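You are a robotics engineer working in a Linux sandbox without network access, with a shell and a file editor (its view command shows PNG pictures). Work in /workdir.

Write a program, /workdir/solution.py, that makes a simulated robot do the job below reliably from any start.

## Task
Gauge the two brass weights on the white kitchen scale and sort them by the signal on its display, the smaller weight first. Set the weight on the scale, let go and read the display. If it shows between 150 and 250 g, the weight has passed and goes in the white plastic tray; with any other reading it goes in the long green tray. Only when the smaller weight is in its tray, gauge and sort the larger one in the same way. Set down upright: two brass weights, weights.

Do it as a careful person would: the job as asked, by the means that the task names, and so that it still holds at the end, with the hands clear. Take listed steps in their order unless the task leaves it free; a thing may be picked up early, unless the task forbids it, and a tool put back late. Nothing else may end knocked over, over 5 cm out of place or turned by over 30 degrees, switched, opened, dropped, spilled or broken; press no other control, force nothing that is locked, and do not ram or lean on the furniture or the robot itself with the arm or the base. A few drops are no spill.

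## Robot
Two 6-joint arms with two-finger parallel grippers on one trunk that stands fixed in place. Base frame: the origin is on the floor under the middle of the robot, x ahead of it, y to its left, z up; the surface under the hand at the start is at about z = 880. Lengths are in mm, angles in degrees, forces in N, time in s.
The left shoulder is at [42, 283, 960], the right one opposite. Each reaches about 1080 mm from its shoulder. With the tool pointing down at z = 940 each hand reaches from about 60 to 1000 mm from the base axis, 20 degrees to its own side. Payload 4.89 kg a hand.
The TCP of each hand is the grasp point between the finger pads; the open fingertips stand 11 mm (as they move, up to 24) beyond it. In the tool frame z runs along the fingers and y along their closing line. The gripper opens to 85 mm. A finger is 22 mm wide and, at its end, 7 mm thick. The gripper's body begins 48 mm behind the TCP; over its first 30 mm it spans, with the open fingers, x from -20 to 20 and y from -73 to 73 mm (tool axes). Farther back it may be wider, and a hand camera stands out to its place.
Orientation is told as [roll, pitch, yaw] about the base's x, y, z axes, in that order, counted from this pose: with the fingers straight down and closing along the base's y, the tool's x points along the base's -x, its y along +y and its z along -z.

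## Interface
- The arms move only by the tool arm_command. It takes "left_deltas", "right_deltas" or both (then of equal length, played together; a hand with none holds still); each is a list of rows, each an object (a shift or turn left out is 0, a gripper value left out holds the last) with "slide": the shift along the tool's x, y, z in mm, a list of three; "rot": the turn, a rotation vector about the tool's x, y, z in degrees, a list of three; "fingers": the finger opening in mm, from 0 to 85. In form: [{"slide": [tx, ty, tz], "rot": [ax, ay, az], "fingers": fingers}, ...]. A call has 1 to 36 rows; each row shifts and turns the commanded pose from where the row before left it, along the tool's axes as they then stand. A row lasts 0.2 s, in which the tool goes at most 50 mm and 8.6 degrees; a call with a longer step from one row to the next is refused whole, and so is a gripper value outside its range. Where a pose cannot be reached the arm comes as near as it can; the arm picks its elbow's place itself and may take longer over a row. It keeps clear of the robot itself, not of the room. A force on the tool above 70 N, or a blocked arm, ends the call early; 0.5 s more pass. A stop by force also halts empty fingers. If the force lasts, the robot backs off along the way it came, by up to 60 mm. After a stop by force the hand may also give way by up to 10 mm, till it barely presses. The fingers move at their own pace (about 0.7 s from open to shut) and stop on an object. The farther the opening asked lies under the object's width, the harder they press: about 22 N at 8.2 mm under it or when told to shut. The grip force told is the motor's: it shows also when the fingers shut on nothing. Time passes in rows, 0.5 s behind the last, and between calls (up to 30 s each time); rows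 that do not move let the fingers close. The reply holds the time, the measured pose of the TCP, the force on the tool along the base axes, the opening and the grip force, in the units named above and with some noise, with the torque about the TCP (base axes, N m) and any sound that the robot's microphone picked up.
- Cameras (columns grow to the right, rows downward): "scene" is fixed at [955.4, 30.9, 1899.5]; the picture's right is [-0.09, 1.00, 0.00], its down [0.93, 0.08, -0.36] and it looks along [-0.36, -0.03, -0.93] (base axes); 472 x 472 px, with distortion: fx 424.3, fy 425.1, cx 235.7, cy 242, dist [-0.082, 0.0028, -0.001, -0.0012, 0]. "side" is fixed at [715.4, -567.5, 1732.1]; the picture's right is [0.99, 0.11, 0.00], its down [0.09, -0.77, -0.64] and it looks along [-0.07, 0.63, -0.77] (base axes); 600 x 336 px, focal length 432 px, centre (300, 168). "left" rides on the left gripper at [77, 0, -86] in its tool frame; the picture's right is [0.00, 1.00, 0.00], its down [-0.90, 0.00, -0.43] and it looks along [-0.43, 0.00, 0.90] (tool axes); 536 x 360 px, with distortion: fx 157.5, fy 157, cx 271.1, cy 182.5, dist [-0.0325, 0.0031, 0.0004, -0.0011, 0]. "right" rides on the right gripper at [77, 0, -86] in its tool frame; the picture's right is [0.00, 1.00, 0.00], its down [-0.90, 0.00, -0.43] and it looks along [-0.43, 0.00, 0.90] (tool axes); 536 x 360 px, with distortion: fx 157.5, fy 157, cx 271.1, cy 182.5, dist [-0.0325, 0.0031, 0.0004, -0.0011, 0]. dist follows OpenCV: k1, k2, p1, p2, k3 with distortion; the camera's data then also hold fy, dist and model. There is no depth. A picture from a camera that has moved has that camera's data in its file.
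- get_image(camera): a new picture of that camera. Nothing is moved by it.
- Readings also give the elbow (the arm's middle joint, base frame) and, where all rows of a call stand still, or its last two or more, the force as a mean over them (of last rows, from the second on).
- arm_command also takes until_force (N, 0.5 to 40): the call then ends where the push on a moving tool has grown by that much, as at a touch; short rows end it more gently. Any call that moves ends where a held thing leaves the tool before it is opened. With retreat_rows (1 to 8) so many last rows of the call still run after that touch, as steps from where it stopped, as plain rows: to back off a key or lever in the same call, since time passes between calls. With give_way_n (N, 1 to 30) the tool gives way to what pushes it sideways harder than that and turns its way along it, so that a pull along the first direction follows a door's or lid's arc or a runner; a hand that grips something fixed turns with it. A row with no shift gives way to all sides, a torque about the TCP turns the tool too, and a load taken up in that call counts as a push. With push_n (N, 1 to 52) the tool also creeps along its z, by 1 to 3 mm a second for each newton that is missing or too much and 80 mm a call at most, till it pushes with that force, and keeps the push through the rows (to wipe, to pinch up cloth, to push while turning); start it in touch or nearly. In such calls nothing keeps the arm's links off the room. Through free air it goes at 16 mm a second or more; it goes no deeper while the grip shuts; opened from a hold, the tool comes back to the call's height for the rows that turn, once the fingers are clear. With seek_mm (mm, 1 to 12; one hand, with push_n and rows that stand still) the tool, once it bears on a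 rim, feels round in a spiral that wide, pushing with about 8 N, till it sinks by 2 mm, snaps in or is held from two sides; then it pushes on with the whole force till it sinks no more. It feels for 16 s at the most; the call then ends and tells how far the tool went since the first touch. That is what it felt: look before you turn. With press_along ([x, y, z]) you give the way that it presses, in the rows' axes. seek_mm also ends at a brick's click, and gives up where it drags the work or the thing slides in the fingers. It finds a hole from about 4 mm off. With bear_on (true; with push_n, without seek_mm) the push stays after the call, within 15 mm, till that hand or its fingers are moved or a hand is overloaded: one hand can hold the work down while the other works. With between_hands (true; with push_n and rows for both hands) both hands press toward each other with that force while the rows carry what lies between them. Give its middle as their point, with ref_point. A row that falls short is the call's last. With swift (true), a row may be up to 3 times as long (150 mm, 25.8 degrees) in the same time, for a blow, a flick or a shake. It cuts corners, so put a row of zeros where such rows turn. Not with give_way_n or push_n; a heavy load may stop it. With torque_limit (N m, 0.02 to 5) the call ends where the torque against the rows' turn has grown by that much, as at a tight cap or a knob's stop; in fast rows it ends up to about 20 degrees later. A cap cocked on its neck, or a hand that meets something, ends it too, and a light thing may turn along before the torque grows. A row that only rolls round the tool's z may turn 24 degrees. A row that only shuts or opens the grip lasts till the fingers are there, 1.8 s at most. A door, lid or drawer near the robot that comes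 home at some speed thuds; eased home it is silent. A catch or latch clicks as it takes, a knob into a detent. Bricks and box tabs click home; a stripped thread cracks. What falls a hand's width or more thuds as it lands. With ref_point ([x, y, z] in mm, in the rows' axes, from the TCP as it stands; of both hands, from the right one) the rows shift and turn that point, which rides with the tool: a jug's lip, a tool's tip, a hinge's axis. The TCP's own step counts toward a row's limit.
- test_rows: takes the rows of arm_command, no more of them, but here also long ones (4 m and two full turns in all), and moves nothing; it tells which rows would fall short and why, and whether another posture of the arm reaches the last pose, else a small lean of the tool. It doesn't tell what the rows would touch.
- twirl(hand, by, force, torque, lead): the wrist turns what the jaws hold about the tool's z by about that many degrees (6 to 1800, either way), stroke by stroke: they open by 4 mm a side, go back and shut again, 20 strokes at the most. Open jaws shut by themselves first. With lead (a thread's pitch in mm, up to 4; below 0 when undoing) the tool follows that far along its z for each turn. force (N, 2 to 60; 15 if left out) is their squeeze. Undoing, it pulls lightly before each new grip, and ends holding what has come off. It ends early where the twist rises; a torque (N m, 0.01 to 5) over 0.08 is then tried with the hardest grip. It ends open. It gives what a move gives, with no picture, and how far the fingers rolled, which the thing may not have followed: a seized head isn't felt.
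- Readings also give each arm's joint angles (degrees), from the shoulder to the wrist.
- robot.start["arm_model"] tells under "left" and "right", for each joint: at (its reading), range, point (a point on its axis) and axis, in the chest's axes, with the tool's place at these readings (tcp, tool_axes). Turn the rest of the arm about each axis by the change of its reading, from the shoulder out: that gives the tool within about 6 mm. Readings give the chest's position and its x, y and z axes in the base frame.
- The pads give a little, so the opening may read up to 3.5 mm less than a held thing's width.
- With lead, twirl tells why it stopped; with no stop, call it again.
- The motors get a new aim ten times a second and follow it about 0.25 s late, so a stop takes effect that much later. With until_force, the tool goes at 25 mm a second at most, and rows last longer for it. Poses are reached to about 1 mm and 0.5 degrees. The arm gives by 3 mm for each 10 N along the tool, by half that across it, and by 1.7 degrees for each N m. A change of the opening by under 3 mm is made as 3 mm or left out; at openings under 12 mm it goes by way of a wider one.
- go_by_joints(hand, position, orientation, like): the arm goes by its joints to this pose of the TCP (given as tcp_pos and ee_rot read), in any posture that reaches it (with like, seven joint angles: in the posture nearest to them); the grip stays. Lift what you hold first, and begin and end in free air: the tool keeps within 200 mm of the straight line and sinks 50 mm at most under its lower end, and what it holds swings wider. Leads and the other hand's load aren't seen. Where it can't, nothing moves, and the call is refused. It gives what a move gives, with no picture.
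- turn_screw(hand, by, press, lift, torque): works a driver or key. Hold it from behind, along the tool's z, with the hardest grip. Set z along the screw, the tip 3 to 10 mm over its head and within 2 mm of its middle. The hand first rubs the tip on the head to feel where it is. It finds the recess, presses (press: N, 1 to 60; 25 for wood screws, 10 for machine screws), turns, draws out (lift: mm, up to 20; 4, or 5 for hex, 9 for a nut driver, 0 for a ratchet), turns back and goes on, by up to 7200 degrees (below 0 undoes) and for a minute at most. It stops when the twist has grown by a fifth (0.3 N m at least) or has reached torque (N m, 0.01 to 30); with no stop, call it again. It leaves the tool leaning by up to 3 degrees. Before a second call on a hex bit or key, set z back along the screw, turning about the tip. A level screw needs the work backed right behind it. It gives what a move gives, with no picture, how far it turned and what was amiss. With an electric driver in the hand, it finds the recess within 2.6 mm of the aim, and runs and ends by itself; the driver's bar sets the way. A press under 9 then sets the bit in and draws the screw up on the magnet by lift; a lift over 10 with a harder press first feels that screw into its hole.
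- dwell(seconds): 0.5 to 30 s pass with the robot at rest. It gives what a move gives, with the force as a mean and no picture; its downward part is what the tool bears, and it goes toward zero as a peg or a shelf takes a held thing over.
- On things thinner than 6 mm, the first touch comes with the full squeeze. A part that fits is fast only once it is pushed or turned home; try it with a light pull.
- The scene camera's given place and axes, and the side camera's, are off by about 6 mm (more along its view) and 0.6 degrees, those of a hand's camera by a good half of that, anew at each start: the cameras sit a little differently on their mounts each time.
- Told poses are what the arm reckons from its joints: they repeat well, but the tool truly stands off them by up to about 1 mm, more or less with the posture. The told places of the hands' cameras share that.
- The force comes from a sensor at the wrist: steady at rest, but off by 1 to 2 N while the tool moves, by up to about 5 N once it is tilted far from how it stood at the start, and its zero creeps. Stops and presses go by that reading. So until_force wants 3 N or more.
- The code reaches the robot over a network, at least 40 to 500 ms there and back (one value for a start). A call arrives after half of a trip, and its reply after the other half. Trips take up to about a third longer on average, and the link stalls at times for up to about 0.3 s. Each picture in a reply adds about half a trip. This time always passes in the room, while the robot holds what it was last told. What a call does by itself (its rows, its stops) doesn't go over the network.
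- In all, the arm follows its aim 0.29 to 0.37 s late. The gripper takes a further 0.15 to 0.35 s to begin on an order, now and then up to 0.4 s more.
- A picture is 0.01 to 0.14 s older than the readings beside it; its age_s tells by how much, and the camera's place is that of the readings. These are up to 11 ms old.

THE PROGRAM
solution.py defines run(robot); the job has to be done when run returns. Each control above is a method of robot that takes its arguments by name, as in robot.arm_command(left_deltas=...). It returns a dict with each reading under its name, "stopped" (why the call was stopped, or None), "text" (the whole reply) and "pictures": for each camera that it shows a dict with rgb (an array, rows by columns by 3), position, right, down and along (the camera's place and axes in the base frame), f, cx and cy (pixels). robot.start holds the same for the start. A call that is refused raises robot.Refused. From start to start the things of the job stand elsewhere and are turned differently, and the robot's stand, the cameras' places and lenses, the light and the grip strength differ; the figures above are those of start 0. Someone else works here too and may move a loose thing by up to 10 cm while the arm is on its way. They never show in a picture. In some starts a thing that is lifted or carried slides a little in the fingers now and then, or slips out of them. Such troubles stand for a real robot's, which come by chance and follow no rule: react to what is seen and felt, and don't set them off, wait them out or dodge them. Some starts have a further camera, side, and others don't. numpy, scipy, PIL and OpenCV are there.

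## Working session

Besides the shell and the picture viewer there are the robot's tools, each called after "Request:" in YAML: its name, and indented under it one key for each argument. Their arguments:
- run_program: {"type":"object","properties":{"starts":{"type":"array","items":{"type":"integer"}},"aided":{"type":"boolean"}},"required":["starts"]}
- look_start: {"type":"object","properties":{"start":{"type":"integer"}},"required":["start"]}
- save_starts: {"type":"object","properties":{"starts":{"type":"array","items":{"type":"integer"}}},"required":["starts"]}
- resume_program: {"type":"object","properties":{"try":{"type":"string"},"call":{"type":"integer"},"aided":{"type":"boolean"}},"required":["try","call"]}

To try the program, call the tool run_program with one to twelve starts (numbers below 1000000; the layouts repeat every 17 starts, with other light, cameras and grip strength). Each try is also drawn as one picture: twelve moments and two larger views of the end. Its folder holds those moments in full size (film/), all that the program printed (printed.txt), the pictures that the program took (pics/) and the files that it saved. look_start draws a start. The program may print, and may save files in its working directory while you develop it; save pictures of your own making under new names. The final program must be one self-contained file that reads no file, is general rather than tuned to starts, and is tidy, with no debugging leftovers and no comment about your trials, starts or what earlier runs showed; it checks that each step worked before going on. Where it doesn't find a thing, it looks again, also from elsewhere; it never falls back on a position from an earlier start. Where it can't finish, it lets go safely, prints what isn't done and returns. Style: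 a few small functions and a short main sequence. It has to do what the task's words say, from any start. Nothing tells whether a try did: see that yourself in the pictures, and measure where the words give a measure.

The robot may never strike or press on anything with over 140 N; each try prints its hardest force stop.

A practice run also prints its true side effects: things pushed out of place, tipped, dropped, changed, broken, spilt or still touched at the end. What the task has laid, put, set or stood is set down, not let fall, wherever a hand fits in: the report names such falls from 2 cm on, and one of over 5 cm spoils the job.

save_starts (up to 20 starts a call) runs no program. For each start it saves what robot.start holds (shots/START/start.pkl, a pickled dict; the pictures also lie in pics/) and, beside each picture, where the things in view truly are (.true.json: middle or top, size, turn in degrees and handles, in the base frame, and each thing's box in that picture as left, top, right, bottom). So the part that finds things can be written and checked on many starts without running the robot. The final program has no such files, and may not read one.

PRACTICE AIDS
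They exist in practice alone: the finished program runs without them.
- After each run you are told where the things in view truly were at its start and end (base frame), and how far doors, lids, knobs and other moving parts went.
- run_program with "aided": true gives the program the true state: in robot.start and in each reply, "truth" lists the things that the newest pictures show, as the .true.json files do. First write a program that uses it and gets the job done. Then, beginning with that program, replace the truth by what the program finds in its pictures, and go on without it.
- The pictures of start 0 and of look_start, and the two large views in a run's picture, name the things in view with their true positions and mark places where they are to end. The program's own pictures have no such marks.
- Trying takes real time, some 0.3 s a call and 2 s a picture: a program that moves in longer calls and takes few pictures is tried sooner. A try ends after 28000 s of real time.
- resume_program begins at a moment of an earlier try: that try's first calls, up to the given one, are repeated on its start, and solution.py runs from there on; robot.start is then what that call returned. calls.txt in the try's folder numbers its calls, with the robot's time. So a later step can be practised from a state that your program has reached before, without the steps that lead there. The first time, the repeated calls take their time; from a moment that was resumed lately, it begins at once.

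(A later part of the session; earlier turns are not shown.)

```bash
cd /workdir && cat dev/main.py
```

```text
"""Gauges two brass weights on a kitchen scale and sorts each into a tray by its reading.

Lengths are in mm and angles in degrees, in the base frame unless said otherwise.
"""
import re
from collections import namedtuple
from functools import cache
from itertools import product
from operator import itemgetter

import cv2
import numpy as np
from scipy.spatial.transform import Rotation

Thing = namedtuple("Thing", "name length width height floor corner least_score")
Place = namedtuple("Place", "at yaw score lying")  # at: under the thing's middle, on its support
Pose = namedtuple("Pose", "at yaw tilt")  # tilt: how far the fingers point ahead, away from the camera
# A hand shuts from opening to width on a weight at the pose grasp, and sets it down on foot, at tilt and near yaw.
Hold = namedtuple("Hold", "hand weight opening width grasp foot yaw tilt")

SCALE = Thing("kitchen scale", 220, 170, 18, 18, 16, 0.32)
WHITE = Thing("white tray", 200, 140, 40, 4, 16, 0.24)
GREEN = Thing("green tray", 300, 150, 14, 4, 16, 0.2)
SMALL = Thing("smaller weight", 31, 31, 45, None, 15.5, 0.65)
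LARGE = Thing("larger weight", 42, 42, 61, None, 21, 0.65)
BOXES, WEIGHTS = (SCALE, WHITE, GREEN), (SMALL, LARGE)
PASS_FROM, PASS_TO = 150, 250

# Parts of the scale, from its middle: x runs from the display to the pan.
PAN_X, PAN, PANEL_X, PANEL, BUTTON_Y = 18, (146, 140), -86, (24, 61), -55
# Outlines of a weight's body and knob, as (radius / width, level / height).
PROFILE = ((0.5, 0), (0.5, 0.64), (0.19, 0.71)), ((0.19, 0.79), (0.3, 0.885), (0.145, 1))
SIGNS = "0123456789g-"
FONT = """
...+###+.....+##+.....+####+....++###+.......+##...+######+....+###+...########...++###+....+###++......................
..######+...+###+....+######+..+######+.....+###...+#######...######+.+########+.+##+###+..+######+.....................
.###..###..#####+....###..###..##+..+##.....####...##+.......+##..+##.......+##..##+..+##..##+..###.....................
.##+..+##..+..##+....++...+##..++...+##....##+##...##+.......##+............##+..##+..+##.+##...+##...+###+##+..........
.##+...##.....##+.........###.......+##...+#+.##...##++#++...##..++........+##...###..+##.+##....##+.###++###+..........
.##....##+....##+........+##+.....+###....##..##+..#######+.+#######+.....+##.....######...##+..+##++##+..+##+..........
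.##....##+....##+.......+##+.....+###+...+#+..##+..##+++###.+###++###.....##+.....######+..########++##....##+...+####+.
.##....##.....##+......###+........+###.+##...##+........##++##+..+##+...+##+....##+..+##...+###+##++##....##+...+####+.
.##+..+##.....##+.....###+...........##+##########.......##+.##....##+...###....+##....##+.......##.+##....##+..........
.##+..+##.....##+....+##......+##....##++++++####+.##...+##+.##+..+##+...##+....+##....##+.++...+##.+##+...##+..........
.+##++##+...++###++.+###+++++..###++###.......##+..###++###..+##++###....##+.....##+..+##..###++##+..###++###+..........
..+####+...########++########+.+######+.......##+..+######....+#####+...+##+.....+######+...#####+....####+##+..........
....+++....++++++++..++++++++....++++.........++.....++++.......+++......++........++++......+++........+..##+..........
.....................................................................................................+++...##+..........
.....................................................................................................+##++###...........
......................................................................................................+####+............
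"""

UP = np.array([0.0, 0.0, 1.0])
COUNTER = 880.0
WHOLE_COUNTER, NEARBY = (np.array([720, 0, COUNTER]), (310, 560)), (140, 140)
TRAVEL_LEVEL, LOOK_LEVEL = COUNTER + 130, COUNTER + 170
BASES = {"left": np.array([60, 420, 0]), "right": np.array([60, -420, 0])}
RESTS = {"left": Pose(np.array([380, 400, 1150]), 0, 0), "right": Pose(np.array([380, -400, 1150]), 0, 0)}
LOOKOUTS = ("left", 360), ("left", 120), ("right", -120), ("right", -360)
OPEN, MOST_YAW = 85, 135
PLAYS = 24, 11  # how much wider than a weight the fingers open: where there is room, and where it is tight
EASY_REACH = 840  # from an arm's base, with the fingers straight down
KNOB_DROP = 45  # how much lower a weight hangs that has slid down to its knob
TRIES = 20


class Setback(Exception):
    """A step that did not work out."""


# Geometry

def turn(yaw):
    return Rotation.from_euler("z", yaw, degrees=True).as_matrix()


def wrap(angle, period=360):
    return (angle + period / 2) % period - period / 2


def ramp(value, low, high):
    return np.clip((value - low) / (high - low), 0, 1)


def outside(x, y, length, width, corner=0):
    """Signed distance to the outline of a centred rectangle with round corners."""
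    dx, dy = np.abs(x) - length / 2 + corner, np.abs(y) - width / 2 + corner
    return np.hypot(np.maximum(dx, 0), np.maximum(dy, 0)) + np.minimum(np.maximum(dx, dy), 0) - corner


def beside(thing, place, points):
    """Signed level distance from points to a thing's outline."""
    local = (points - place.at) @ turn(place.yaw)
    return outside(local[..., 0], local[..., 1], thing.length, thing.width, thing.corner)


def grid(centre, half_x, half_y, step):
    x, y = (np.arange(-(half // step), half // step + 1) * step for half in (half_x, half_y))
    return np.stack(np.broadcast_arrays(x[:, None], y[None, :], 0.0), -1) + centre


def tool_axes(yaw, tilt, roll=0):
    return Rotation.from_euler("xyz", [roll, -tilt, yaw], degrees=True).as_matrix() * [-1, 1, -1]


def in_tool(pose, point):
    return (point - pose.at) @ tool_axes(pose.yaw, pose.tilt)


def raised(pose, level):
    return pose._replace(at=np.append(pose.at[:2], max(pose.at[2], level)))


# Seeing

class View:
    """A picture with its camera model and its white-balanced colour maps."""

    def __init__(self, picture, on_hand):
        self.eye = np.array(picture["position"], float)
        self.axes = np.array([picture[key] for key in ("right", "down", "along")], float)
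        self.focal = np.array([picture["f"], picture.get("fy", picture["f"])])
        self.centre = np.array([picture["cx"], picture["cy"]])
        self.dist = np.array(picture.get("dist", np.zeros(5)), float)
        self.grey = np.float32(picture["rgb"]).mean(2)
        log = np.log(cv2.GaussianBlur(np.float32(picture["rgb"]), (0, 0), 0.6) + 4)
        self.light = log.mean(2)
        bright = self.light >= np.percentile(self.light, 65)
        log -= np.median((log - self.light[..., None])[bright], 0)
        red, yellow = log[..., 0] - log[..., 1], log[..., 1] - log[..., 2]
        self.yellow = yellow - 1.5 * red
        self.green = ramp(self.yellow, 0.12, 0.28) * ramp(red, 0.12, 0.04)
        self.warmth = red + yellow
        self.golden = ramp(red, -0.01, 0.05) * ramp(np.exp(log[..., 0]) - np.exp(log[..., 2]), 4, 10)
        self.clear = np.ones_like(red)
        if on_hand:
            gripper = (self.light < np.median(self.light[bright]) - 1.5) | (self.warmth * self.golden > 0.9)
            gripper[:int(self.centre[1]) - 5] = False
            self.clear[cv2.dilate(np.uint8(gripper), np.ones((7, 7))) > 0] = 0

    def project(self, points):
        local = (points - self.eye) @ self.axes.T
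        x, y = np.moveaxis(np.clip(local[..., :2] / np.maximum(local[..., 2:], 1), -2.5, 2.5), -1, 0)
        k1, k2, p1, p2, k3 = self.dist
        r = x * x + y * y
        gain = 1 + r * (k1 + r * (k2 + r * k3))
        bent = [x * gain + 2 * p1 * x * y + p2 * (r + 2 * x * x), y * gain + 2 * p2 * x * y + p1 * (r + 2 * y * y)]
        return np.stack(bent, -1) * self.focal + self.centre

    def sample(self, layer, points):
        return cv2.remap(np.float32(layer), np.float32(self.project(points)), None, cv2.INTER_LINEAR)

    def brass(self, points, step):
        """How much each of a grid of points looks like brass: golden, and warmer than its surroundings."""
        warmth = self.sample(self.warmth, points)
        around = cv2.medianBlur(np.uint8(np.clip(warmth * 100 + 100, 0, 255)), 2 * round(60 / step) + 1) / 100 - 1
        brass = ramp(warmth - around, 0.12, 0.4) * self.sample(self.golden, points)
        return cv2.morphologyEx(brass, cv2.MORPH_CLOSE, np.ones((2 * round(3 / step) + 1,) * 2))


def correlate(layer, pattern):
    return cv2.matchTemplate(np.float32(layer), np.float32(pattern), cv2.TM_CCORR)


def peak(score):
    return np.array(np.unravel_index(score.argmax(), score.shape))


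def edge_directions(light, step, faint):
    slope = np.array(np.gradient(cv2.GaussianBlur(light, (0, 0), 0.7), step))
    return slope / np.sqrt((slope ** 2).sum(0) + faint ** 2)


def shadow(eye, parts, middle, step):
    """Convex parts as seen from eye, cast on the plane z = const through middle, on a grid of 121 by 121."""
    shape = np.zeros((121, 121), np.uint8)
    for corners in parts:
        rays = corners - eye
        cast = (eye - middle + rays * (middle[2] - eye[2]) / rays[:, 2:])[:, 1::-1] / step + 60
        cv2.fillConvexPoly(shape, cv2.convexHull(np.int32(cast * 16)), 1, shift=4)
    return shape


def mount_error(view, tcp, axes, opening):
    """How far a hand's camera sits from its told place (tool frame), by where it sees the open fingertips."""
    eye, seen = (view.eye - tcp) @ axes, []
    for side in (-1, 1):
        tip = np.array([0, side * opening / 2, 11])
        pad = tip + np.array([[x, side * y, z] for x in (-11, 11) for y in (0, 6) for z in (0, -25)])
        outline = -np.array(np.gradient(cv2.GaussianBlur(np.float32(shadow(eye, [pad], tip, 0.5)), (0, 0), 0.8)))
        outline *= (outline[1] * side < -0.02) | (outline[1] * side < 0.02) & (outline[0] > 0)
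        points = grid(tip, 44, 44, 0.5)
        edges = edge_directions(view.sample(view.light, tcp + points @ axes.T), 0.5, 0.3)
        score = sum(map(correlate, edges, outline)) / np.hypot(*outline).sum()
        if score.max() < 0.6:
            return None
        seen.append(points[tuple(peak(score) + 60)])
    return 11 * UP - eye - (np.mean(seen, 0) - eye) * opening / np.linalg.norm(seen[1] - seen[0])


def box_pattern(box, x, y, step):
    """How a box looks from above, as weights on the maps of edges, of green and of what is in sight."""
    def filled(distance):
        return ramp(distance, step / 2, -step / 2)

    def edge(distance):
        return filled(distance) / np.hypot(*np.gradient(filled(distance))).sum()

    def band(low, distance, high):
        strip = filled(distance - high) - filled(distance - low)
        return strip / strip.sum()

    rim = outside(x, y, box.length, box.width, box.corner)
    if box is WHITE:
        edges, green = edge(rim + 7) - 0.35 * edge(rim - 2), -0.5 * band(-99, rim, -14)
    elif box is GREEN:
        edges, green = 0.5 * edge(rim), 0.7 * (band(-20, rim, 0) - band(2, rim, 20))
    else:
        panel = outside(x - PANEL_X, y, *PANEL)
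        button = np.hypot(x - PANEL_X, y - BUTTON_Y) - 9
        edges = 0.2 * edge(panel) + 0.25 * edge(button) - 0.35 * edge(rim + 1)
        green = 0.4 * (band(-99, panel, 0) - band(2, panel, 18) - band(-99, rim, -8))
    return edges, green, -0.4 * band(-8, rim, 2)


def box_maps(view, box, points, step):
    seen = cv2.erode(view.sample(view.clear, points), np.ones((3, 3)))
    light = view.sample(view.light, points)
    if box is WHITE:
        light = cv2.morphologyEx(light, cv2.MORPH_CLOSE, np.ones((3, 3)))
    slope = edge_directions(light, step, 0.025) * seen
    return np.gradient(slope[0], axis=0) + np.gradient(slope[1], axis=1), view.sample(view.green, points) * seen, seen


def match_box(views, box, centre, reach, step=2.5):
    """The best place for a box within reach of centre."""
    size = np.hypot(box.length, box.width) / 2 + 20
    points = grid([*centre[:2], COUNTER + box.height], reach[0] + size, reach[1] + size, step)
    maps = np.mean([box_maps(view, box, points, step) for view in views], 0)
    patch, places = grid(np.zeros(3), size, size, step), []
    for yaw in np.arange(-180 if box is SCALE else 0, 180, 2.5):
        local = patch @ turn(yaw)
        score = sum(map(correlate, maps, box_pattern(box, local[..., 0], local[..., 1], step)))
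        places.append(Place(points[tuple(peak(score) + len(patch) // 2)] - box.height * UP, yaw, score.max(), False))
    return max(places, key=lambda place: place.score)


def weight_parts(weight, middle, axis):
    angles = np.linspace(0, 2 * np.pi, 24, endpoint=False)
    ring = np.column_stack([np.cos(angles), np.sin(angles)]) @ np.linalg.svd(axis[None])[2][1:]
    return [np.vstack([middle + axis * weight.height * (level - 0.5) + ring * (weight.width * radius - 1)
                       for radius, level in part]) for part in PROFILE]


def overlap(brass, shape):
    """For each shift of a shape, how well it covers a brass patch."""
    halo = cv2.dilate(shape, np.ones((21, 21))) - shape
    return correlate(brass, shape) / (shape.sum() + correlate(brass, halo))


def fit_weight(views, weight, spot, lying, yaws=range(-175, 180, 10)):
    """Slides a weight's silhouette over the brass around spot; a lying one has its knob toward one of yaws."""
    rise = UP * (weight.width if lying else weight.height) / 2
    for slack in (20, 4):
        points, places = grid(spot + rise, 60 + slack, 60 + slack, 1), []
        sights = [(view.eye, view.brass(points, 1)) for view in views]
        for yaw in yaws if lying else [0]:
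            parts = weight_parts(weight, spot + rise, turn(yaw)[:, 0] if lying else UP)
            score = np.mean([overlap(brass, shadow(eye, parts, spot + rise, 1)) for eye, brass in sights], 0)
            places.append(Place(points[tuple(peak(score) + 60)] - rise, yaw, score.max() - 0.05 * lying, lying))
        best = max(places, key=lambda place: place.score)
        spot = best.at
    return best


def match_weights(views, known, centre, reach):
    """The places of the weights within reach of centre: each brass patch is the weight that fits it best."""
    points = grid([*centre[:2], COUNTER + 30], *reach, 3)
    brass, yellow = views[0].brass(points, 3), views[0].sample(views[0].yellow, points)
    patches, yellow = (cv2.GaussianBlur(layer, (0, 0), 3.5) for layer in (brass, brass * yellow))
    middles = (patches > 0.35) & (patches == cv2.dilate(patches, np.ones((13, 13)))) & (yellow > -0.08)
    fits = []
    for spot, hue in zip(points[middles], yellow[middles]):
        floors = [box.floor for box in BOXES if box in known and beside(box, known[box], spot) < 8]
        spot[2] = COUNTER + max(floors, default=0)
        guesses = [(weight, fit_weight(views, weight, spot, lying)) for weight in WEIGHTS for lying in (False, True)]
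        weight, place = max(guesses, key=lambda fit: fit[1].score)
        fits.append((weight, place._replace(score=place.score - 0.1 * ramp(hue, 0.2, 0))))
    return dict(sorted(fits, key=lambda fit: fit[1].score))


def read_sign(view, scale, offset, pitch):
    """The score and the name of the sign that fits best at this offset from the middle of the display."""
< truncated lines 295-433 >
...f other things, and within reach."""
    points, gap = pose.at + hand_outline(hold.opening / 2, hold.width / 2) @ tool_axes(pose.yaw, pose.tilt).T, 15
    for thing, place in known.items():
        top = place.at[2] + thing.height
        if thing is not hold.weight and top > level + 2:
            aside = beside(thing, place, points)
            aside = np.abs(aside + 4) - 4 if thing in (WHITE, GREEN) else aside
            gap = min(gap, np.maximum(aside, 3 * (points[:, 2] - top)).min())
    wrist = pose.at - 260 * tool_axes(pose.yaw, pose.tilt)[:, 2]
    strain = 0.3 * max(span(hold.hand, wrist) - EASY_REACH, 0) + 3 * max(abs(pose.yaw) - MOST_YAW, 0)
    return min(gap, 6 * gap - 25) - strain


def standing_holds(hand, weight, place, goal):
    """The ways to take a standing weight to a goal, with their costs. The fingertips stay clear of its support."""
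    tilt = lean(span(hand, place.at, goal))
    sine, cosine = np.sin(np.radians(tilt)), np.cos(np.radians(tilt))
    for swing, lift, play in product(range(-80, 81, 10), (0, 7, 14), PLAYS):
        yaw = bearing(hand, place.at) + swing
        grasp = Pose(place.at + turn(yaw) @ [-8 * sine, 0, 6 + 23.5 * cosine + 11 * sine + lift], yaw, tilt)
        foot, cost = in_tool(grasp, place.at), 0.03 * abs(swing) + 0.6 * lift - 0.6 * play
        yield Hold(hand, weight, weight.width + play, weight.width, grasp, foot, bearing(hand, goal), tilt), cost


def lying_holds(hand, weight, place):
    """The ways to take a lying weight: from over its knob to tip it up, or else to turn its knob to the robot."""
    axis, radius = turn(place.yaw)[:, 0], weight.width / 2
    for swing, tilt, twist, shift, play in product((0, 90, 180, 270), (0, 30), (0, -15, 15), (0, -6, 6), PLAYS):
        yaw, width = wrap(place.yaw + 180 + swing + twist), weight.height if swing % 180 else weight.width
        body = place.at - axis * 0.08 * weight.height * (swing % 180 == 0)
        grasp = Pose(body + turn(yaw) @ [shift + np.tan(np.radians(tilt)) * (radius - 30), 0, 30], yaw, tilt)
        cost = 6 * abs(twist) / play + 0.5 * abs(shift) - 0.6 * play
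        if (swing, tilt, twist) == (0, 30, 0):
            foot = in_tool(grasp, place.at + UP * radius - axis * weight.height / 2)
            yield Hold(hand, weight, width + play, width, grasp, foot, np.copysign(60, BASES[hand][1]), -55), cost
        else:
            yield Hold(hand, weight, width + play, width, grasp, in_tool(grasp, place.at), wrap(swing), tilt), cost + 7


def alike(pose, other):
    return np.linalg.norm(pose.at - other.at) < 20 and np.hypot(pose.yaw - other.yaw, pose.tilt - other.tilt) < 25


def plan_hold(known, weight, box, missed):
    """The best way to take a weight to a box; grasps like those that missed count for less."""
    place, hand = known[weight], nearest_hand(known[weight].at, known[box].at)
    holds = lying_holds(hand, weight, place) if place.lying else standing_holds(hand, weight, place, known[box].at)
    options = []
    for hold, cost in holds:
        cost += 15 * sum(alike(hold.grasp, grasp) for grasp in missed)
        options.append((merit(known, hold, hold.grasp, place.at[2]) - cost, hold))
    return max(options, key=itemgetter(0))[1]


def plan_release(known, hold, box):
    """The pose that sets a held weight on the scale's pan, or as near a tray's middle as there is room."""
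    place, options = known[box], []
    offsets = [[PAN_X, 0, box.floor]] if box is SCALE else grid(UP * box.floor, box.length / 2 - 40, 20, 20)
    for offset, yaw in product(np.reshape(offsets, (-1, 3)), range(-MOST_YAW, MOST_YAW + 1, 15)):
        spot = place.at + turn(place.yaw) @ offset
        pose = Pose(spot - tool_axes(yaw, hold.tilt) @ hold.foot, yaw, hold.tilt)
        crowding = sum(max(hold.weight.width / 2 + 10 - beside(other, known[other], spot), 0)
                       for other in WEIGHTS if other is not hold.weight)
        cost = crowding + 0.03 * abs(wrap(yaw - hold.yaw)) + 0.05 * np.linalg.norm(offset[:2])
        options.append((merit(known, hold, pose, spot[2]) - cost, pose))
    return max(options, key=itemgetter(0))[1]


def stands_in(known, weight, box):
    x, y, _ = (known[weight].at - known[box].at) @ turn(known[box].yaw)
    inside = -outside(x - PAN_X, y, *PAN) if box is SCALE else -beside(box, known[box], known[weight].at)
    return inside > weight.width / 2 + 5 and not known[weight].lying


# Finding

def agree(place, other, slack):
    return np.linalg.norm(place.at - other.at) < slack and abs(wrap(place.yaw - other.yaw, 180)) < 8


def notice(cell, views, thing, centre, reach=NEARBY):
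    """Looks for a thing in views and notes its place. A faint box counts if it is where it was seen before."""
    if thing in WEIGHTS:
        places = match_weights(views, cell.known, centre, reach)
        seen = {weight: place for weight, place in places.items()
                if place.score >= weight.least_score + (0 if weight is thing else 0.15)}
    else:
        place = match_box(views, thing, centre, reach)
        again = thing in cell.known and agree(place, cell.known[thing], 45)
        seen = {thing: place} if place.score >= thing.least_score / (2 if again else 1) else {}
    cell.known.update(seen)
    return thing in seen


def look(cell, hand, pose):
    travel(cell, hand, pose)
    return cell.view(hand)


def overview(cell):
    """Draws both arms back and notes what the scene camera shows; returns the things it saw."""
    withdraw(cell)
    view = cell.view("scene")
    return [thing for thing in BOXES + WEIGHTS if notice(cell, [view], thing, *WHOLE_COUNTER)]


def clues(cell, thing):
    """Where a thing may be: at its last place, or where the scene camera or a hand along the counter sees it."""
    if thing in cell.known:
        yield cell.known[thing].at
    if thing in overview(cell):
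        yield cell.known[thing].at
    for tilt, (hand, y) in product((15, 40), LOOKOUTS):
        view = look(cell, hand, Pose(np.array([560 + 2 * tilt, y, LOOK_LEVEL + 60]), 0, tilt))
        if notice(cell, [view], thing, *WHOLE_COUNTER):
            yield cell.known[thing].at


def find(cell, thing, *also_reach):
    """Sees a thing from near with the hand that best reaches it and these points; returns that hand."""
    for clue in clues(cell, thing):
        hand = nearest_hand(clue, *also_reach)
        views = [look(cell, hand, pose) for pose in vantages(hand, clue)]
        for box in BOXES:
            if thing in WEIGHTS and beside(box, cell.known[box], clue) < 100:
                notice(cell, views, box, cell.known[box].at)
        if notice(cell, views, thing, clue):
            return hand
    raise Setback(f"the {thing.name} was not found")


def survey(cell):
    seen = overview(cell)
    for thing in BOXES + WEIGHTS:
        if thing in BOXES or thing not in seen:
            find(cell, thing)


# Handling

def drift(cell, hand, weight, limit):
    """Looks at a weight again, and tells how far it is from where it was last seen."""
    before = cell.known[weight]
    now = fit_weight([cell.view(hand)], weight, before.at, before.lying, [before.yaw])
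    if now.score < 0.55 or np.linalg.norm(now.at - before.at) > limit:
        raise Setback(f"the {weight.name} is no longer where it was")
    cell.known[weight] = before._replace(at=now.at)
    return now.at - before.at


def pick(cell, hold):
    """Shuts a hand on a weight, after a look from just above it and one from beside it; returns the hand's pose."""
    hand, weight = hold.hand, hold.weight
    above = cell.known[weight].at[2] + weight.height + 35
    travel(cell, hand, raised(hold.grasp, above), hold.opening)
    grasp = hold.grasp._replace(at=hold.grasp.at + drift(cell, hand, weight, 15))
    if not (cell.move(hand, raised(grasp, above)) and cell.move(hand, grasp, step=5, until_force=6)):
        raise Setback(f"the fingers did not get round the {weight.name}")
    drift(cell, hand, weight, 11 if cell.known[weight].lying else 7)
    cell.grip(hand, 0)
    if not cell.holds(hand) or abs(cell.opening(hand) - hold.width) > 4:
        cell.grip(hand, hold.opening)
        raise Setback(f"the fingers did not shut on the {weight.name}")
    return grasp


def check_hold(cell, hold):
    """Rests for a moment to feel that the weight is still in the hand; tells the load on the hand."""
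    load = cell.load(hold.hand)
    if not cell.holds(hold.hand):
        cell.known[hold.weight] = Place(np.append(cell.pose(hold.hand).at[:2], COUNTER), 0, 0, False)
        raise Setback(f"the {hold.weight.name} slipped out of the fingers")
    return load


def sag(cell, hold):
    """How much lower a weight may hang because the fingers now hold it by its knob."""
    return KNOB_DROP * (cell.opening(hold.hand) < hold.width - 5)


def carry(cell, hold, goal, extra=0):
    """Takes a held weight to above a pose, so high that it would clear everything even if it slid to its knob."""
    hand, path = hold.hand, np.linspace(cell.pose(hold.hand).at, goal.at, 30)
    tops = [place.at[2] + thing.height for thing, place in cell.known.items()
            if thing is not hold.weight and beside(thing, place, path).min() < 50]
    level = max(tops + [COUNTER + SCALE.height]) + KNOB_DROP + extra - (tool_axes(0, hold.tilt) @ hold.foot)[2]
    for _ in range(4):
        up, across = (raised(pose, level + sag(cell, hold)) for pose in (cell.pose(hand), goal))
        if all(cell.move(hand, pose, step) and cell.holds(hand) for pose, step in ((up, 15), (across, 25))):
            return
        check_hold(cell, hold)
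    raise Setback(f"the {hold.weight.name} could not be carried on")


def bring(cell, hold, box):
    """Carries a weight over a box, following it if it was moved; returns the pose for letting go."""
    for extra in (0, 30, 70, 70):
        before, release = cell.known[box], plan_release(cell.known, hold, box)
        carry(cell, hold, Pose(release.at, bearing(hold.hand, release.at), lean(span(hold.hand, release.at))), extra)
        if notice(cell, [cell.view(hold.hand)], box, before.at) and agree(cell.known[box], before, 15):
            break
    carry(cell, hold, release)
    return release


def lower(cell, hand, goal):
    """Lowers a hand until it touches, a little past this pose at the most, and presses lightly."""
    cell.move(hand, goal._replace(at=goal.at - 8 * UP), step=2.5, until_force=4)
    cell.command(hand, [{"slide": (-1.5 * UP @ cell.axes(hand)).tolist()}])


def set_down(cell, hold, release):
    """Lets go of a weight once it is borne from below."""
    hanging = check_hold(cell, hold)
    for _ in range(4):
        lower(cell, hold.hand, release)
        if check_hold(cell, hold) < hanging - 1.2:
            if cell.pose(hold.hand).at[2] > release.at[2] + 0.6 * hold.weight.height + sag(cell, hold):
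                raise Setback(f"the {hold.weight.name} met something on its way down")
            cell.grip(hold.hand, hold.opening)
            cell.known[hold.weight] = Place(release.at + tool_axes(release.yaw, release.tilt) @ hold.foot, 0, 0, False)
            return
    raise Setback(f"the {hold.weight.name} met no support")


def transfer(cell, weight, box):
    """Moves a weight to a box. If it cannot be set down there, it is put back and the box is looked for."""
    hold = plan_hold(cell.known, weight, box, cell.missed)
    cell.missed.append(hold.grasp)
    origin = pick(cell, hold)
    cell.missed.clear()
    try:
        set_down(cell, hold, bring(cell, hold, box))
    except Setback:
        if cell.holds(hold.hand):
            carry(cell, hold, origin)
            set_down(cell, hold, origin)
            find(cell, box)
        raise
    return hold.hand


def deliver(cell, weight, box):
    """Sets a weight down in a box and sees that it stands there. One that lies is first stood up on the scale."""
    for _ in range(TRIES):
        try:
            find(cell, weight, cell.known[box].at)
            hand = transfer(cell, weight, SCALE if cell.known[weight].lying else box)
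            hand = find(cell, weight, cell.pose(hand).at)
            if stands_in(cell.known, weight, box):
                return hand
        except Setback as setback:
            print(f"Setback: {setback}.")
            if any(map(cell.holds, BASES)):
                raise
    raise Setback(f"the {weight.name} could not be stood in place on the {box.name}")


def gauge(cell, weight):
    """Sets a weight on the scale and returns the grams that two looks at the display agree on."""
    for _ in range(3):
        hand, readings = deliver(cell, weight, SCALE), []
        for offset in ((0, 0, 108), (-15, 0, 108), (-15, 35, 108), (-15, -35, 108), (-45, 0, 108), (15, 0, 130)):
            scale = cell.known[SCALE]
            at = scale.at + turn(scale.yaw) @ offset
            view = look(cell, hand, Pose(at, np.clip(scale.yaw, -MOST_YAW, MOST_YAW), lean(span(hand, at))))
            if notice(cell, [view], SCALE, scale.at) and notice(cell, [view], weight, at):
                if [other for other in WEIGHTS if stands_in(cell.known, other, SCALE)] != [weight]:
                    break
                grams = read_display(view, cell.known[SCALE])
                if grams is not None and grams in readings:
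                    return grams
                readings.append(grams)
    raise Setback(f"the display could not be read with the {weight.name} alone on the scale")


def check(cell, trays):
    """Takes a last look with the hands clear, and puts back a weight that has left its tray."""
    seen = overview(cell)
    for weight, tray in trays.items():
        if not (weight in seen and tray in seen and stands_in(cell.known, weight, tray)):
            find(cell, tray)
            find(cell, weight)
            if not stands_in(cell.known, weight, tray):
                deliver(cell, weight, tray)
    withdraw(cell)


def give_up(cell):
    """Sets down what a hand still holds and draws the arms back."""
    try:
        for hand in filter(cell.holds, BASES):
            here = cell.pose(hand)
            lower(cell, hand, here._replace(at=np.append(here.at[:2], COUNTER + 30)))
            cell.grip(hand, LARGE.width + max(PLAYS))
        withdraw(cell)
    except (Setback, cell.robot.Refused) as trouble:
        print(f"The hands are not clear: {trouble}.")


def run(robot):
    cell, trays = Cell(robot), {}
    try:
        survey(cell)
        for weight in WEIGHTS:
            grams = gauge(cell, weight)
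            tray = WHITE if PASS_FROM <= grams <= PASS_TO else GREEN
            deliver(cell, weight, tray)
            trays[weight] = tray
            print(f"The {weight.name} read {grams} g and stands in the {tray.name}.")
        check(cell, trays)
    except (Setback, robot.Refused) as trouble:
        undone = [f"sorting the {weight.name}" for weight in WEIGHTS if weight not in trays] or ["the last check"]
        print(f"Not done: {' and '.join(undone)}; {trouble}.")
        give_up(cell)
```

```bash
cd /workdir && python3 dev/show.py 028_start212 85 86 90 94; cat dev/show.py; ls runs | tail -30
```

```text
import sys; sys.path.insert(0,'dev')
from util import *
L=pickle.load(open(f'runs/{sys.argv[1]}/log.pkl','rb')); ks=list(map(int,sys.argv[2:]))
sheet([label(L[k]['pic']['rgb'],f"{k} {L[k]['cam']} {L[k]['tag']}") for k in ks],2 if len(ks)<5 else 3,'dev/m1.png')
023_start108
023_start109
023_start110
024_start111
024_start112
024_start113
024_start114
024_start115
024_start116
024_start117
024_start118
025_start112
026_start200
026_start201
026_start202
026_start203
026_start204
026_start205
026_start206
026_start207
027_start207
028_start208
028_start209
028_start210
028_start211
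028_start212
028_start213
028_start214
028_start215
028_start216
```

View /workdir/dev/m1.png

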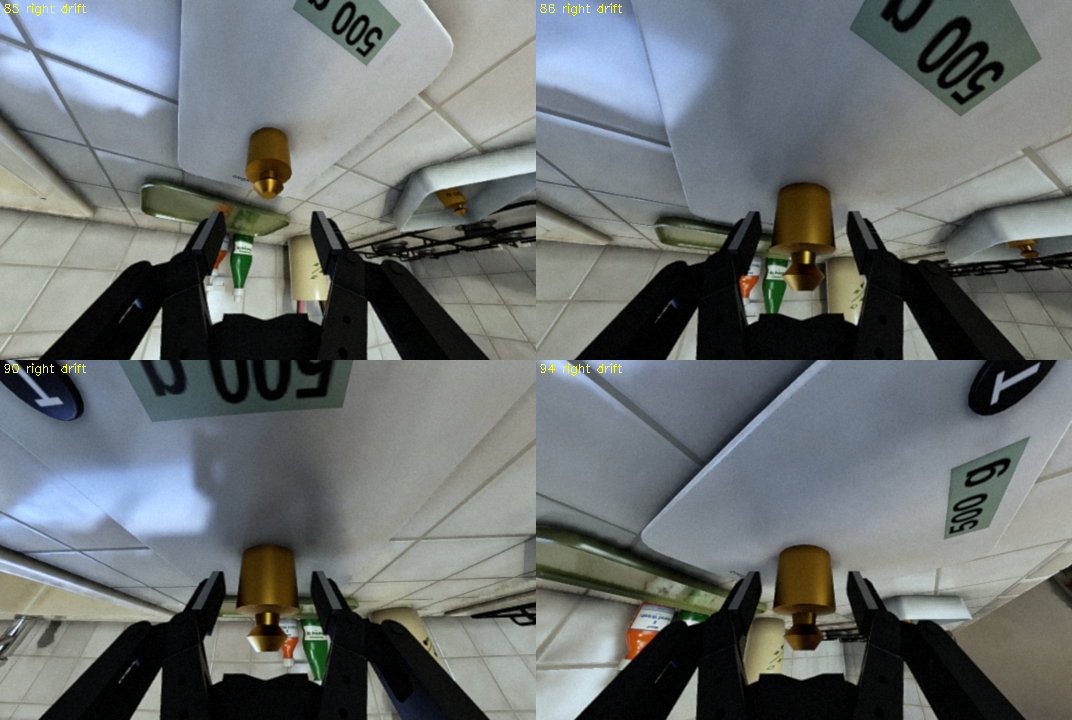

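```bash
cd /workdir && sed -n 293,435p dev/main.py
```

```text
    """The score and the name of the sign that fits best at this offset from the middle of the display."""
    font = np.float32([["#+.".index(dot) for dot in row] for row in FONT.split()])
    font = cv2.GaussianBlur(cv2.resize(font, None, fx=3, fy=3), (0, 0), 1.2)
    points = grid([-PANEL_X, offset, SCALE.height], 0.8 * pitch + 3.5, 0.5 * pitch + 3.5, pitch / 30)
    patch = view.sample(view.grey, scale.at + points @ turn(scale.yaw + 180).T)
    return max((cv2.matchTemplate(patch, glyph, cv2.TM_CCOEFF_NORMED).max(), sign)
               for glyph, sign in zip(np.hsplit(font, len(SIGNS)), SIGNS))


def read_display(view, scale):
    """The grams on the display, or None unless all signs are plain. The text is centred and shrunk to fit."""
    readings = [(0.75, None)]
    for digits in range(1, 5):
        pitch = min(12.2, 52 / (digits + 1.6))
        offsets = (np.append(np.arange(digits), digits + 0.55) - (digits + 0.6) / 2) * pitch
        scores, signs = zip(*(read_sign(view, scale, offset, pitch) for offset in offsets))
        if re.fullmatch(r"(0|-?[1-9]\d*)g", "".join(signs)):
            readings.append((min(scores), int("".join(signs[:-1]))))
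    return max(readings, key=itemgetter(0))[1]


# The robot

class Cell:
    """The robot with its newest readings, the places where the things were last seen, and the grasps that missed."""

    def __init__(self, robot):
        self.robot, self.readings, self.known, self.missed = robot, robot.start, {}, []
        self.mount_errors = {hand: [] for hand in BASES}

    def pose(self, hand):
        _, pitch, yaw = self.readings[f"{hand}_ee_rot"]
        return Pose(np.array(self.readings[f"{hand}_tcp_pos"], float), yaw, -pitch)

    def axes(self, hand):
        roll, pitch, yaw = self.readings[f"{hand}_ee_rot"]
        return tool_axes(yaw, -pitch, roll)

    def opening(self, hand):
        return self.readings[f"{hand}_grip_width"]

    def holds(self, hand):
        return self.opening(hand) > 8 and self.readings[f"{hand}_finger_force"] > 5

    def load(self, hand):
        """Rests for a moment, and tells the downward force on the hand."""
        self.readings = self.robot.dwell(seconds=1)
        return -self.readings[f"{hand}_wrist_force"][2]

    def command(self, hand, rows, **guard):
        self.readings = self.robot.arm_command(**{f"{hand}_deltas": rows}, **guard)
        return not self.readings["stopped"]

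    def grip(self, hand, opening):
        if abs(self.opening(hand) - opening) > 3:
            self.command(hand, [{"fingers": opening}])

    def move(self, hand, goal, step=45, **guard):
        """Moves a hand straight to a pose; tells whether it got there without being stopped."""
        for _ in range(4):
            here = self.pose(hand)
            way, swing = goal.at - here.at, np.subtract(goal[1:], here[1:])
            if np.linalg.norm(way) < 2 and np.linalg.norm(swing) < 1.5:
                return True
            count = int(max(np.linalg.norm(way) / step, np.linalg.norm(swing) / 7)) + 1
            axes = [self.axes(hand)] + [tool_axes(*(here[1:] + swing * (k + 1) / count)) for k in range(count)]
            rows = [{"slide": (way / count @ old).tolist(),
                     "rot": Rotation.from_matrix(old.T @ new).as_rotvec(degrees=True).tolist()}
                    for old, new in zip(axes, axes[1:])]
            if not self.command(hand, rows[:36], **guard):
                return False
        return np.linalg.norm(goal.at - self.pose(hand).at) < 5

    def view(self, camera):
        view = View(self.robot.get_image(camera=camera)["pictures"][camera], camera in BASES)
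        if camera in BASES and self.opening(camera) > OPEN - 3:
            error = mount_error(view, self.pose(camera).at, self.axes(camera), self.opening(camera))
            self.mount_errors[camera] += [] if error is None else [error]
        if self.mount_errors.get(camera):
            view.eye += self.axes(camera) @ np.median(self.mount_errors[camera], 0)
        return view


def fly(cell, hand, goal, opening=OPEN):
    """Takes an empty hand up, across and down to a pose."""
    cell.move(hand, raised(cell.pose(hand), TRAVEL_LEVEL))
    cell.grip(hand, opening)
    if not (cell.move(hand, raised(goal, TRAVEL_LEVEL)) and cell.move(hand, goal)):
        raise Setback(f"the {hand} hand did not get to its place")


def withdraw(cell, but=None):
    for hand in RESTS:
        if hand != but:
            fly(cell, hand, RESTS[hand])


def travel(cell, hand, goal, opening=OPEN):
    withdraw(cell, but=hand)
    fly(cell, hand, goal, opening)


# Planning

def span(hand, *points):
    return max(np.linalg.norm((point - BASES[hand])[:2]) for point in points)


def bearing(hand, point):
    return np.degrees(np.arctan2(*(point - BASES[hand])[1::-1]))


def nearest_hand(*points):
    return min(BASES, key=lambda hand: span(hand, *points))


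def lean(distance):
    """The tilt that lets a hand work this far from its arm's base."""
    return float(np.clip((distance - EASY_REACH) / 4.2, 0, 30))


def vantages(hand, point):
    """Two poses that look down on a point from either side, which tells a standing weight from a lying one."""
    distance, yaw, outward = min(span(hand, point), 920), bearing(hand, point), np.sign(BASES[hand][1])
    return [Pose(BASES[hand] + turn(yaw) @ [distance, outward * aside, LOOK_LEVEL], yaw, max(lean(distance + 30), 12))
            for aside in (-70, 30)]


@cache
def hand_outline(wide, shut):
    """Points in the fingers between two half openings, on the gripper, the camera and its sight line (tool frame)."""
    corners = [(11, shut + 7, 23.5), (11, wide + 8, 19), (11, wide + 15, 0), (14, wide + 25, -25), (20, 73, -48)]
    fingers = [(sx * x, sy * y, z) for x, outer, z in np.vstack(np.linspace(corners[:-1], corners[1:], 3))
               for y in np.linspace(shut, outer, 4) for sx in (-1, 0, 1) for sy in (-1, 1)]
    camera = list(product((55, 75, 95), (-22, 0, 22), [-76]))
    return np.vstack([fingers, camera, np.linspace((15, 0, -4), (77, 0, -86), 15)])


def merit(known, hold, pose, level):
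    """How good a pose is for handling a weight at this level: clear of other things, and within reach."""
    points, gap = pose.at + hand_outline(hold.opening / 2, hold.width / 2) @ tool_axes(pose.yaw, pose.tilt).T, 15
    for thing, place in known.items():
        top = place.at[2] + thing.height
```

```bash
cd /workdir && cat dev/wrap.py dev/u.py dev/ed.py; cat dev/top4.py; grep -n "" runs/028_start212/trace.txt | sed -n 150,200p | cut -c1-200
```

```text
# ---- development wrapper ----
import pickle, time
_NAME = {SMALL: 'two hundred gram weight', LARGE: 'five hundred gram weight'}
def _true(T):
    K = {}
    if 'kitchen scale pan top' in T:
        t = T['kitchen scale pan top']; yaw = t['yaw'] + 90; K[SCALE] = Place(np.array([*t['top'][:2], 880.]) - turn(yaw)[:, 0] * 18, yaw, 1, False)
    for b, n in ((WHITE, 'tablet tub top'), (GREEN, 'sponge dish top')):
        if n in T: K[b] = Place(np.array([*T[n]['top'][:2], 880.]), T[n]['yaw'], 1, False)
    for w, n in _NAME.items():
        if n in T: K[w] = Place(np.array([*T[n]['centre'][:2], T[n]['foot_top_z'][0]]), 0, 1, T[n]['tilt'] > 45)
    return K
class _Spy:
    def __init__(s, robot):
        s.r = robot; s.Refused = robot.Refused; s.start = robot.start; s.T = {}; s.log = []; s.now = robot.start; s.lines = []; s.note(robot.start)
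    def note(s, rep):
        for t in rep.get('truth') or []: s.T[t['name'] + ('' if 'centre' in t else ' top')] = t
        if 'left_tcp_pos' in rep: s.now = rep
        return rep
    def say(s, *a): s.lines.append(f"{s.now['time_s']:.0f} " + ' '.join(map(str, a)))
    def arm_command(s, **k):
        rep = s.note(s.r.arm_command(**k)); h = 'left' if 'left_deltas' in k else 'right'
        s.say('arm', h, len(k[h + '_deltas']), rep[h + '_tcp_pos'], rep[h + '_ee_rot'], 'F', rep[h + '_wrist_force'], 'w', rep[h + '_grip_width'], rep[h + '_finger_force'], rep['stopped'] or '')
        return rep
    def dwell(s, **k):
        rep = s.note(s.r.dwell(**k)); s.say('dwell', [(rep[h + '_wrist_force'][2], rep[h + '_grip_width']) for h in BASES]); return rep
    def get_image(s, camera):
        import sys
        rep = s.note(s.r.get_image(camera=camera)); f = sys._getframe(2)
        while f.f_code.co_name in ('look', '<listcomp>'): f = f.f_back
        tag = f.f_code.co_name
        s.log.append(dict(tag=tag, cam=camera, pic=rep['pictures'][camera], truth=pickle.loads(pickle.dumps(s.T)), now={k: v for k, v in s.now.items() if k not in ('pictures', 'truth', 'text')}))
        s.say('pic', len(s.log) - 1, camera, tag); return rep
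_spy = None
def _tell(kind, thing, p):
    K = _true(_spy.T); e = ''
    if thing in K: e = f"err {(p.at - K[thing].at).round().tolist()} {wrap(p.yaw - K[thing].yaw, 360 if thing is SCALE else 180) if thing in BOXES else K[thing].lying}"
    _spy.say('  see', kind, thing.name, p.at.round().tolist(), p.yaw, f"{p.score:.2f}", 'LYING' if p.lying else '', e)
_mb, _mw, _fw, _rd, _run = match_box, match_weights, fit_weight, read_display, run
def match_box(view, box, *a):
    p = _mb(view, box, *a); _tell('box', box, p); return p
def match_weights(*a):
    r = _mw(*a)
    for w, p in r.items(): _tell('weight', w, p)
    return r
def fit_weight(view, w, *a):
    import sys
    p = _fw(view, w, *a)
    if sys._getframe(1).f_code.co_name == 'drift': _tell('drift', w, p)
    return p
def read_display(*a):
    r = _rd(*a); _spy.say('  read', r); return r
def run(robot):
    global _spy
    _spy = _Spy(robot)
    try: _run(_spy)
    finally:
        pickle.dump(_spy.log, open('log.pkl', 'wb')); open('trace.txt', 'w').write('\n'.join(_spy.lines) + '\n')
import sys,time; sys.path.insert(0,'dev')
from util import *
from main import *
import main
from multiprocessing import Pool
cv2.setNumThreads(1)
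NAME={SMALL:'two hundred gram weight',LARGE:'five hundred gram weight'}
def true_known(T):
    K={}
    if 'kitchen scale pan top' in T:
        t=T['kitchen scale pan top']; yaw=t['yaw']+90; K[SCALE]=Place(np.array([*t['top'][:2],880.])-turn(yaw)[:,0]*18,yaw,1,False)
    for b,n in((WHITE,'tablet tub top'),(GREEN,'sponge dish top')):
        if n in T: K[b]=Place(np.array([*T[n]['top'][:2],880.]),T[n]['yaw'],1,False)
    for w,n in NAME.items():
        if n in T: K[w]=Place(np.array([*T[n]['centre'][:2],T[n]['foot_top_z'][0]]),0,1,T[n]['tilt']>45)
    return K
def view_of(e):
    h=e['cam']; v=View(e['pic'],h in BASES)
    return v
def pc(a,q=(0,5,50,95,100)): return np.percentile(a,q).round(2)
s=open('dev/main.py').read()
def rep(a,b):
    global s
    assert s.count(a)==1,(s.count(a),a); s=s.replace(a,b)
def span(a,b,new):
    global s
    i=s.index(a); j=s.index(b,i); s=s[:i]+new+s[j:]
def save(): open('dev/main.py','w').write(s)

# ---- test: drop the weight at random points of the way ----
_run0, _cmd0, _ph0 = _run, Cell.command, plan_hold
def plan_hold(known, weight, box, missed):
    h = _ph0(known, weight, box, missed); p = known[weight]
    _spy.say('  plan', h.hand, 'lying' if p.lying else 'standing', 'yaw', round(h.grasp.yaw), 'tilt', round(h.grasp.tilt), '->', round(h.tilt), 'width', h.width, h.opening, 'merit', round(merit(known, h, h.grasp, p.at[2]), 1), 'missed', len(missed))
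    return h
150:195 pic 29 left drift
151:195   see drift smaller weight [777.0, -36.0, 898.0] 0 0.95  err [0.0, 1.0, 0.0] False
152:198 arm left 11 [777.5, -36.7, 927.3] [0.1, -2.9, -32.8] F [0.4, 0.0, 0.0] w 55.1 0.1 
153:198 pic 30 left drift
154:198   see drift smaller weight [776.0, -35.0, 898.0] 0 0.93  err [-1.0, 2.0, 0.0] False
155:200 arm left 1 [777.5, -36.7, 927.3] [0.0, -2.9, -32.8] F [0.5, 0.5, 0.3] w 31.0 27.8 
156:202 arm left 5 [777.8, -36.6, 994.6] [0.1, -2.9, -32.8] F [0.2, 0.2, -2.4] w 31.0 27.7 
157:202 DROP smaller weight [731.0, 151.0, 995.0]
158:205 arm left 12 [706.3, 245.3, 995.3] [-0.2, 0.1, -15.2] F [0.0, -0.3, -0.2] w 85.3 0.0 
159:207 dwell [(-0.2, 85.3), (-0.4, 85.0)]
160:208 arm left 1 [706.3, 245.0, 1010.3] [-0.1, 0.1, -15.3] F [0.2, -0.1, -0.5] w 85.3 0.0 
161:209 arm left 2 [688.5, 176.9, 1049.3] [0.2, -12.0, -14.9] F [0.6, 0.1, -0.4] w 85.3 0.1 
162:209 pic 31 left find
163:211 arm left 3 [714.0, 274.1, 1050.2] [0.0, -12.1, -14.9] F [1.0, 0.4, -0.2] w 85.3 0.0 
164:211 pic 32 left find
165:211   see box white tray [705.0, 245.0, 880.0] 50.0 0.43  err [-4.0, -3.0, 0.0] -1.0
166:211   see weight smaller weight [685.0, 195.0, 884.0] 135 0.75 LYING err [0.0, -0.0, 0.0] True
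167:211   plan left lying yaw -45 tilt 0 -> 0 width 31 42 merit 1.5 missed 0
168:215 arm left 1 [714.0, 274.0, 1050.3] [0.1, -12.1, -15.1] F [0.9, 0.0, 0.2] w 42.1 0.0 
169:217 arm left 5 [683.3, 196.3, 1009.8] [0.0, 0.1, -45.1] F [-0.1, 0.2, -0.2] w 42.1 0.0 
170:218 arm left 2 [683.9, 196.4, 964.5] [-0.1, 0.1, -45.1] F [0.0, -0.2, 0.0] w 42.1 0.0 
171:218 pic 33 left drift
172:218   see drift smaller weight [684.0, 196.0, 884.0] 135 0.80 LYING err [-1.0, 1.0, 0.0] True
173:221 arm left 11 [682.9, 197.8, 913.9] [0.0, 0.1, -45.1] F [0.2, 0.0, 0.4] w 42.1 0.0 
174:221 pic 34 left drift
175:221   see drift smaller weight [684.0, 196.0, 884.0] 135 0.84 LYING err [-1.0, 1.0, 0.0] True
176:223 arm left 1 [683.2, 197.7, 913.7] [-0.1, 0.0, -44.7] F [-0.2, -0.1, 0.1] w 30.2 27.5 
177:225 arm left 6 [682.5, 197.7, 994.6] [-0.1, 0.1, -44.7] F [0.0, 0.1, -2.0] w 30.2 28.2 
178:228 arm left 12 [737.0, -85.3, 995.1] [0.0, -1.9, -37.0] F [0.4, 0.3, -2.4] w 30.2 28.1 
179:228 pic 35 left bring
180:228   see box kitchen scale [722.0, -85.0, 880.0] 0.0 0.55  err [2.0, 1.0, 0.0] 0.0
181:232 arm left 6 [738.3, -84.6, 974.1] [0.3, 0.3, 0.1] F [0.2, -0.1, -2.2] w 30.2 27.9 
182:233 dwell [(-2.0, 30.2), (-0.1, 85.0)]
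183:238 arm left 22 [738.4, -84.9, 931.1] [-0.3, -0.1, 0.0] F [-0.4, 0.4, -1.0] w 30.2 28.2 stopped in row 20 (left hand): the force on the tool changed by as much as was asked; the commanded pose now
184:239 arm left 1 [738.5, -84.9, 931.0] [-0.3, -0.2, 0.1] F [-0.6, 0.5, 1.9] w 30.2 27.5 
185:241 dwell [(2.6, 30.2), (0.1, 85.0)]
186:243 arm left 1 [738.3, -84.9, 931.0] [-0.3, -0.1, 0.0] F [0.2, 0.0, 0.4] w 42.5 0.1 
187:244 arm left 2 [738.8, -85.0, 1008.5] [0.2, -0.2, 0.0] F [0.0, 0.3, -0.5] w 42.5 0.0 
188:246 arm left 1 [738.7, -84.9, 1008.4] [0.2, -0.2, 0.0] F [0.1, 0.1, -0.4] w 85.3 0.0 
189:249 arm left 14 [378.2, 397.0, 1150.8] [-0.2, -0.1, 0.0] F [0.2, -0.1, -0.2] w 85.3 0.0 
190:250 arm left 1 [380.4, 401.5, 1150.3] [0.0, 0.1, 0.0] F [0.3, -0.3, -0.2] w 85.3 0.0 
191:254 arm right 12 [708.9, -22.8, 1050.4] [0.2, -11.9, 26.2] F [0.7, -0.3, -0.7] w 85.0 0.0 
192:254 pic 36 right find
193:257 arm right 3 [753.2, -110.9, 1049.2] [-0.1, -12.3, 26.3] F [0.0, -0.3, 0.1] w 85.0 0.2 
194:257 pic 37 right find
195:257   see box kitchen scale [720.0, -85.0, 880.0] 0.0 0.56  err [0.0, 1.0, 0.0] 0.0
196:257   see weight smaller weight [740.0, -84.0, 898.0] 175 0.86 LYING err [-0.0, 1.0, 2.0] True
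197:263 arm right 11 [381.3, -399.9, 1153.3] [0.1, 0.2, -0.1] F [0.9, 0.0, 0.0] w 85.0 0.1 
198:264 arm right 1 [380.0, -399.5, 1149.6] [0.1, 0.2, -0.1] F [0.7, -0.3, 0.5] w 85.0 0.1 
199:268 arm left 15 [700.4, -138.8, 1046.7] [0.3, -11.6, -36.2] F [0.9, 0.3, -0.2] w 85.3 0.1 
200:269 arm left 1 [699.0, -140.1, 1050.5] [-0.2, -11.9, -36.6] F [1.2, 0.4, -0.5] w 85.3 0.1 
```

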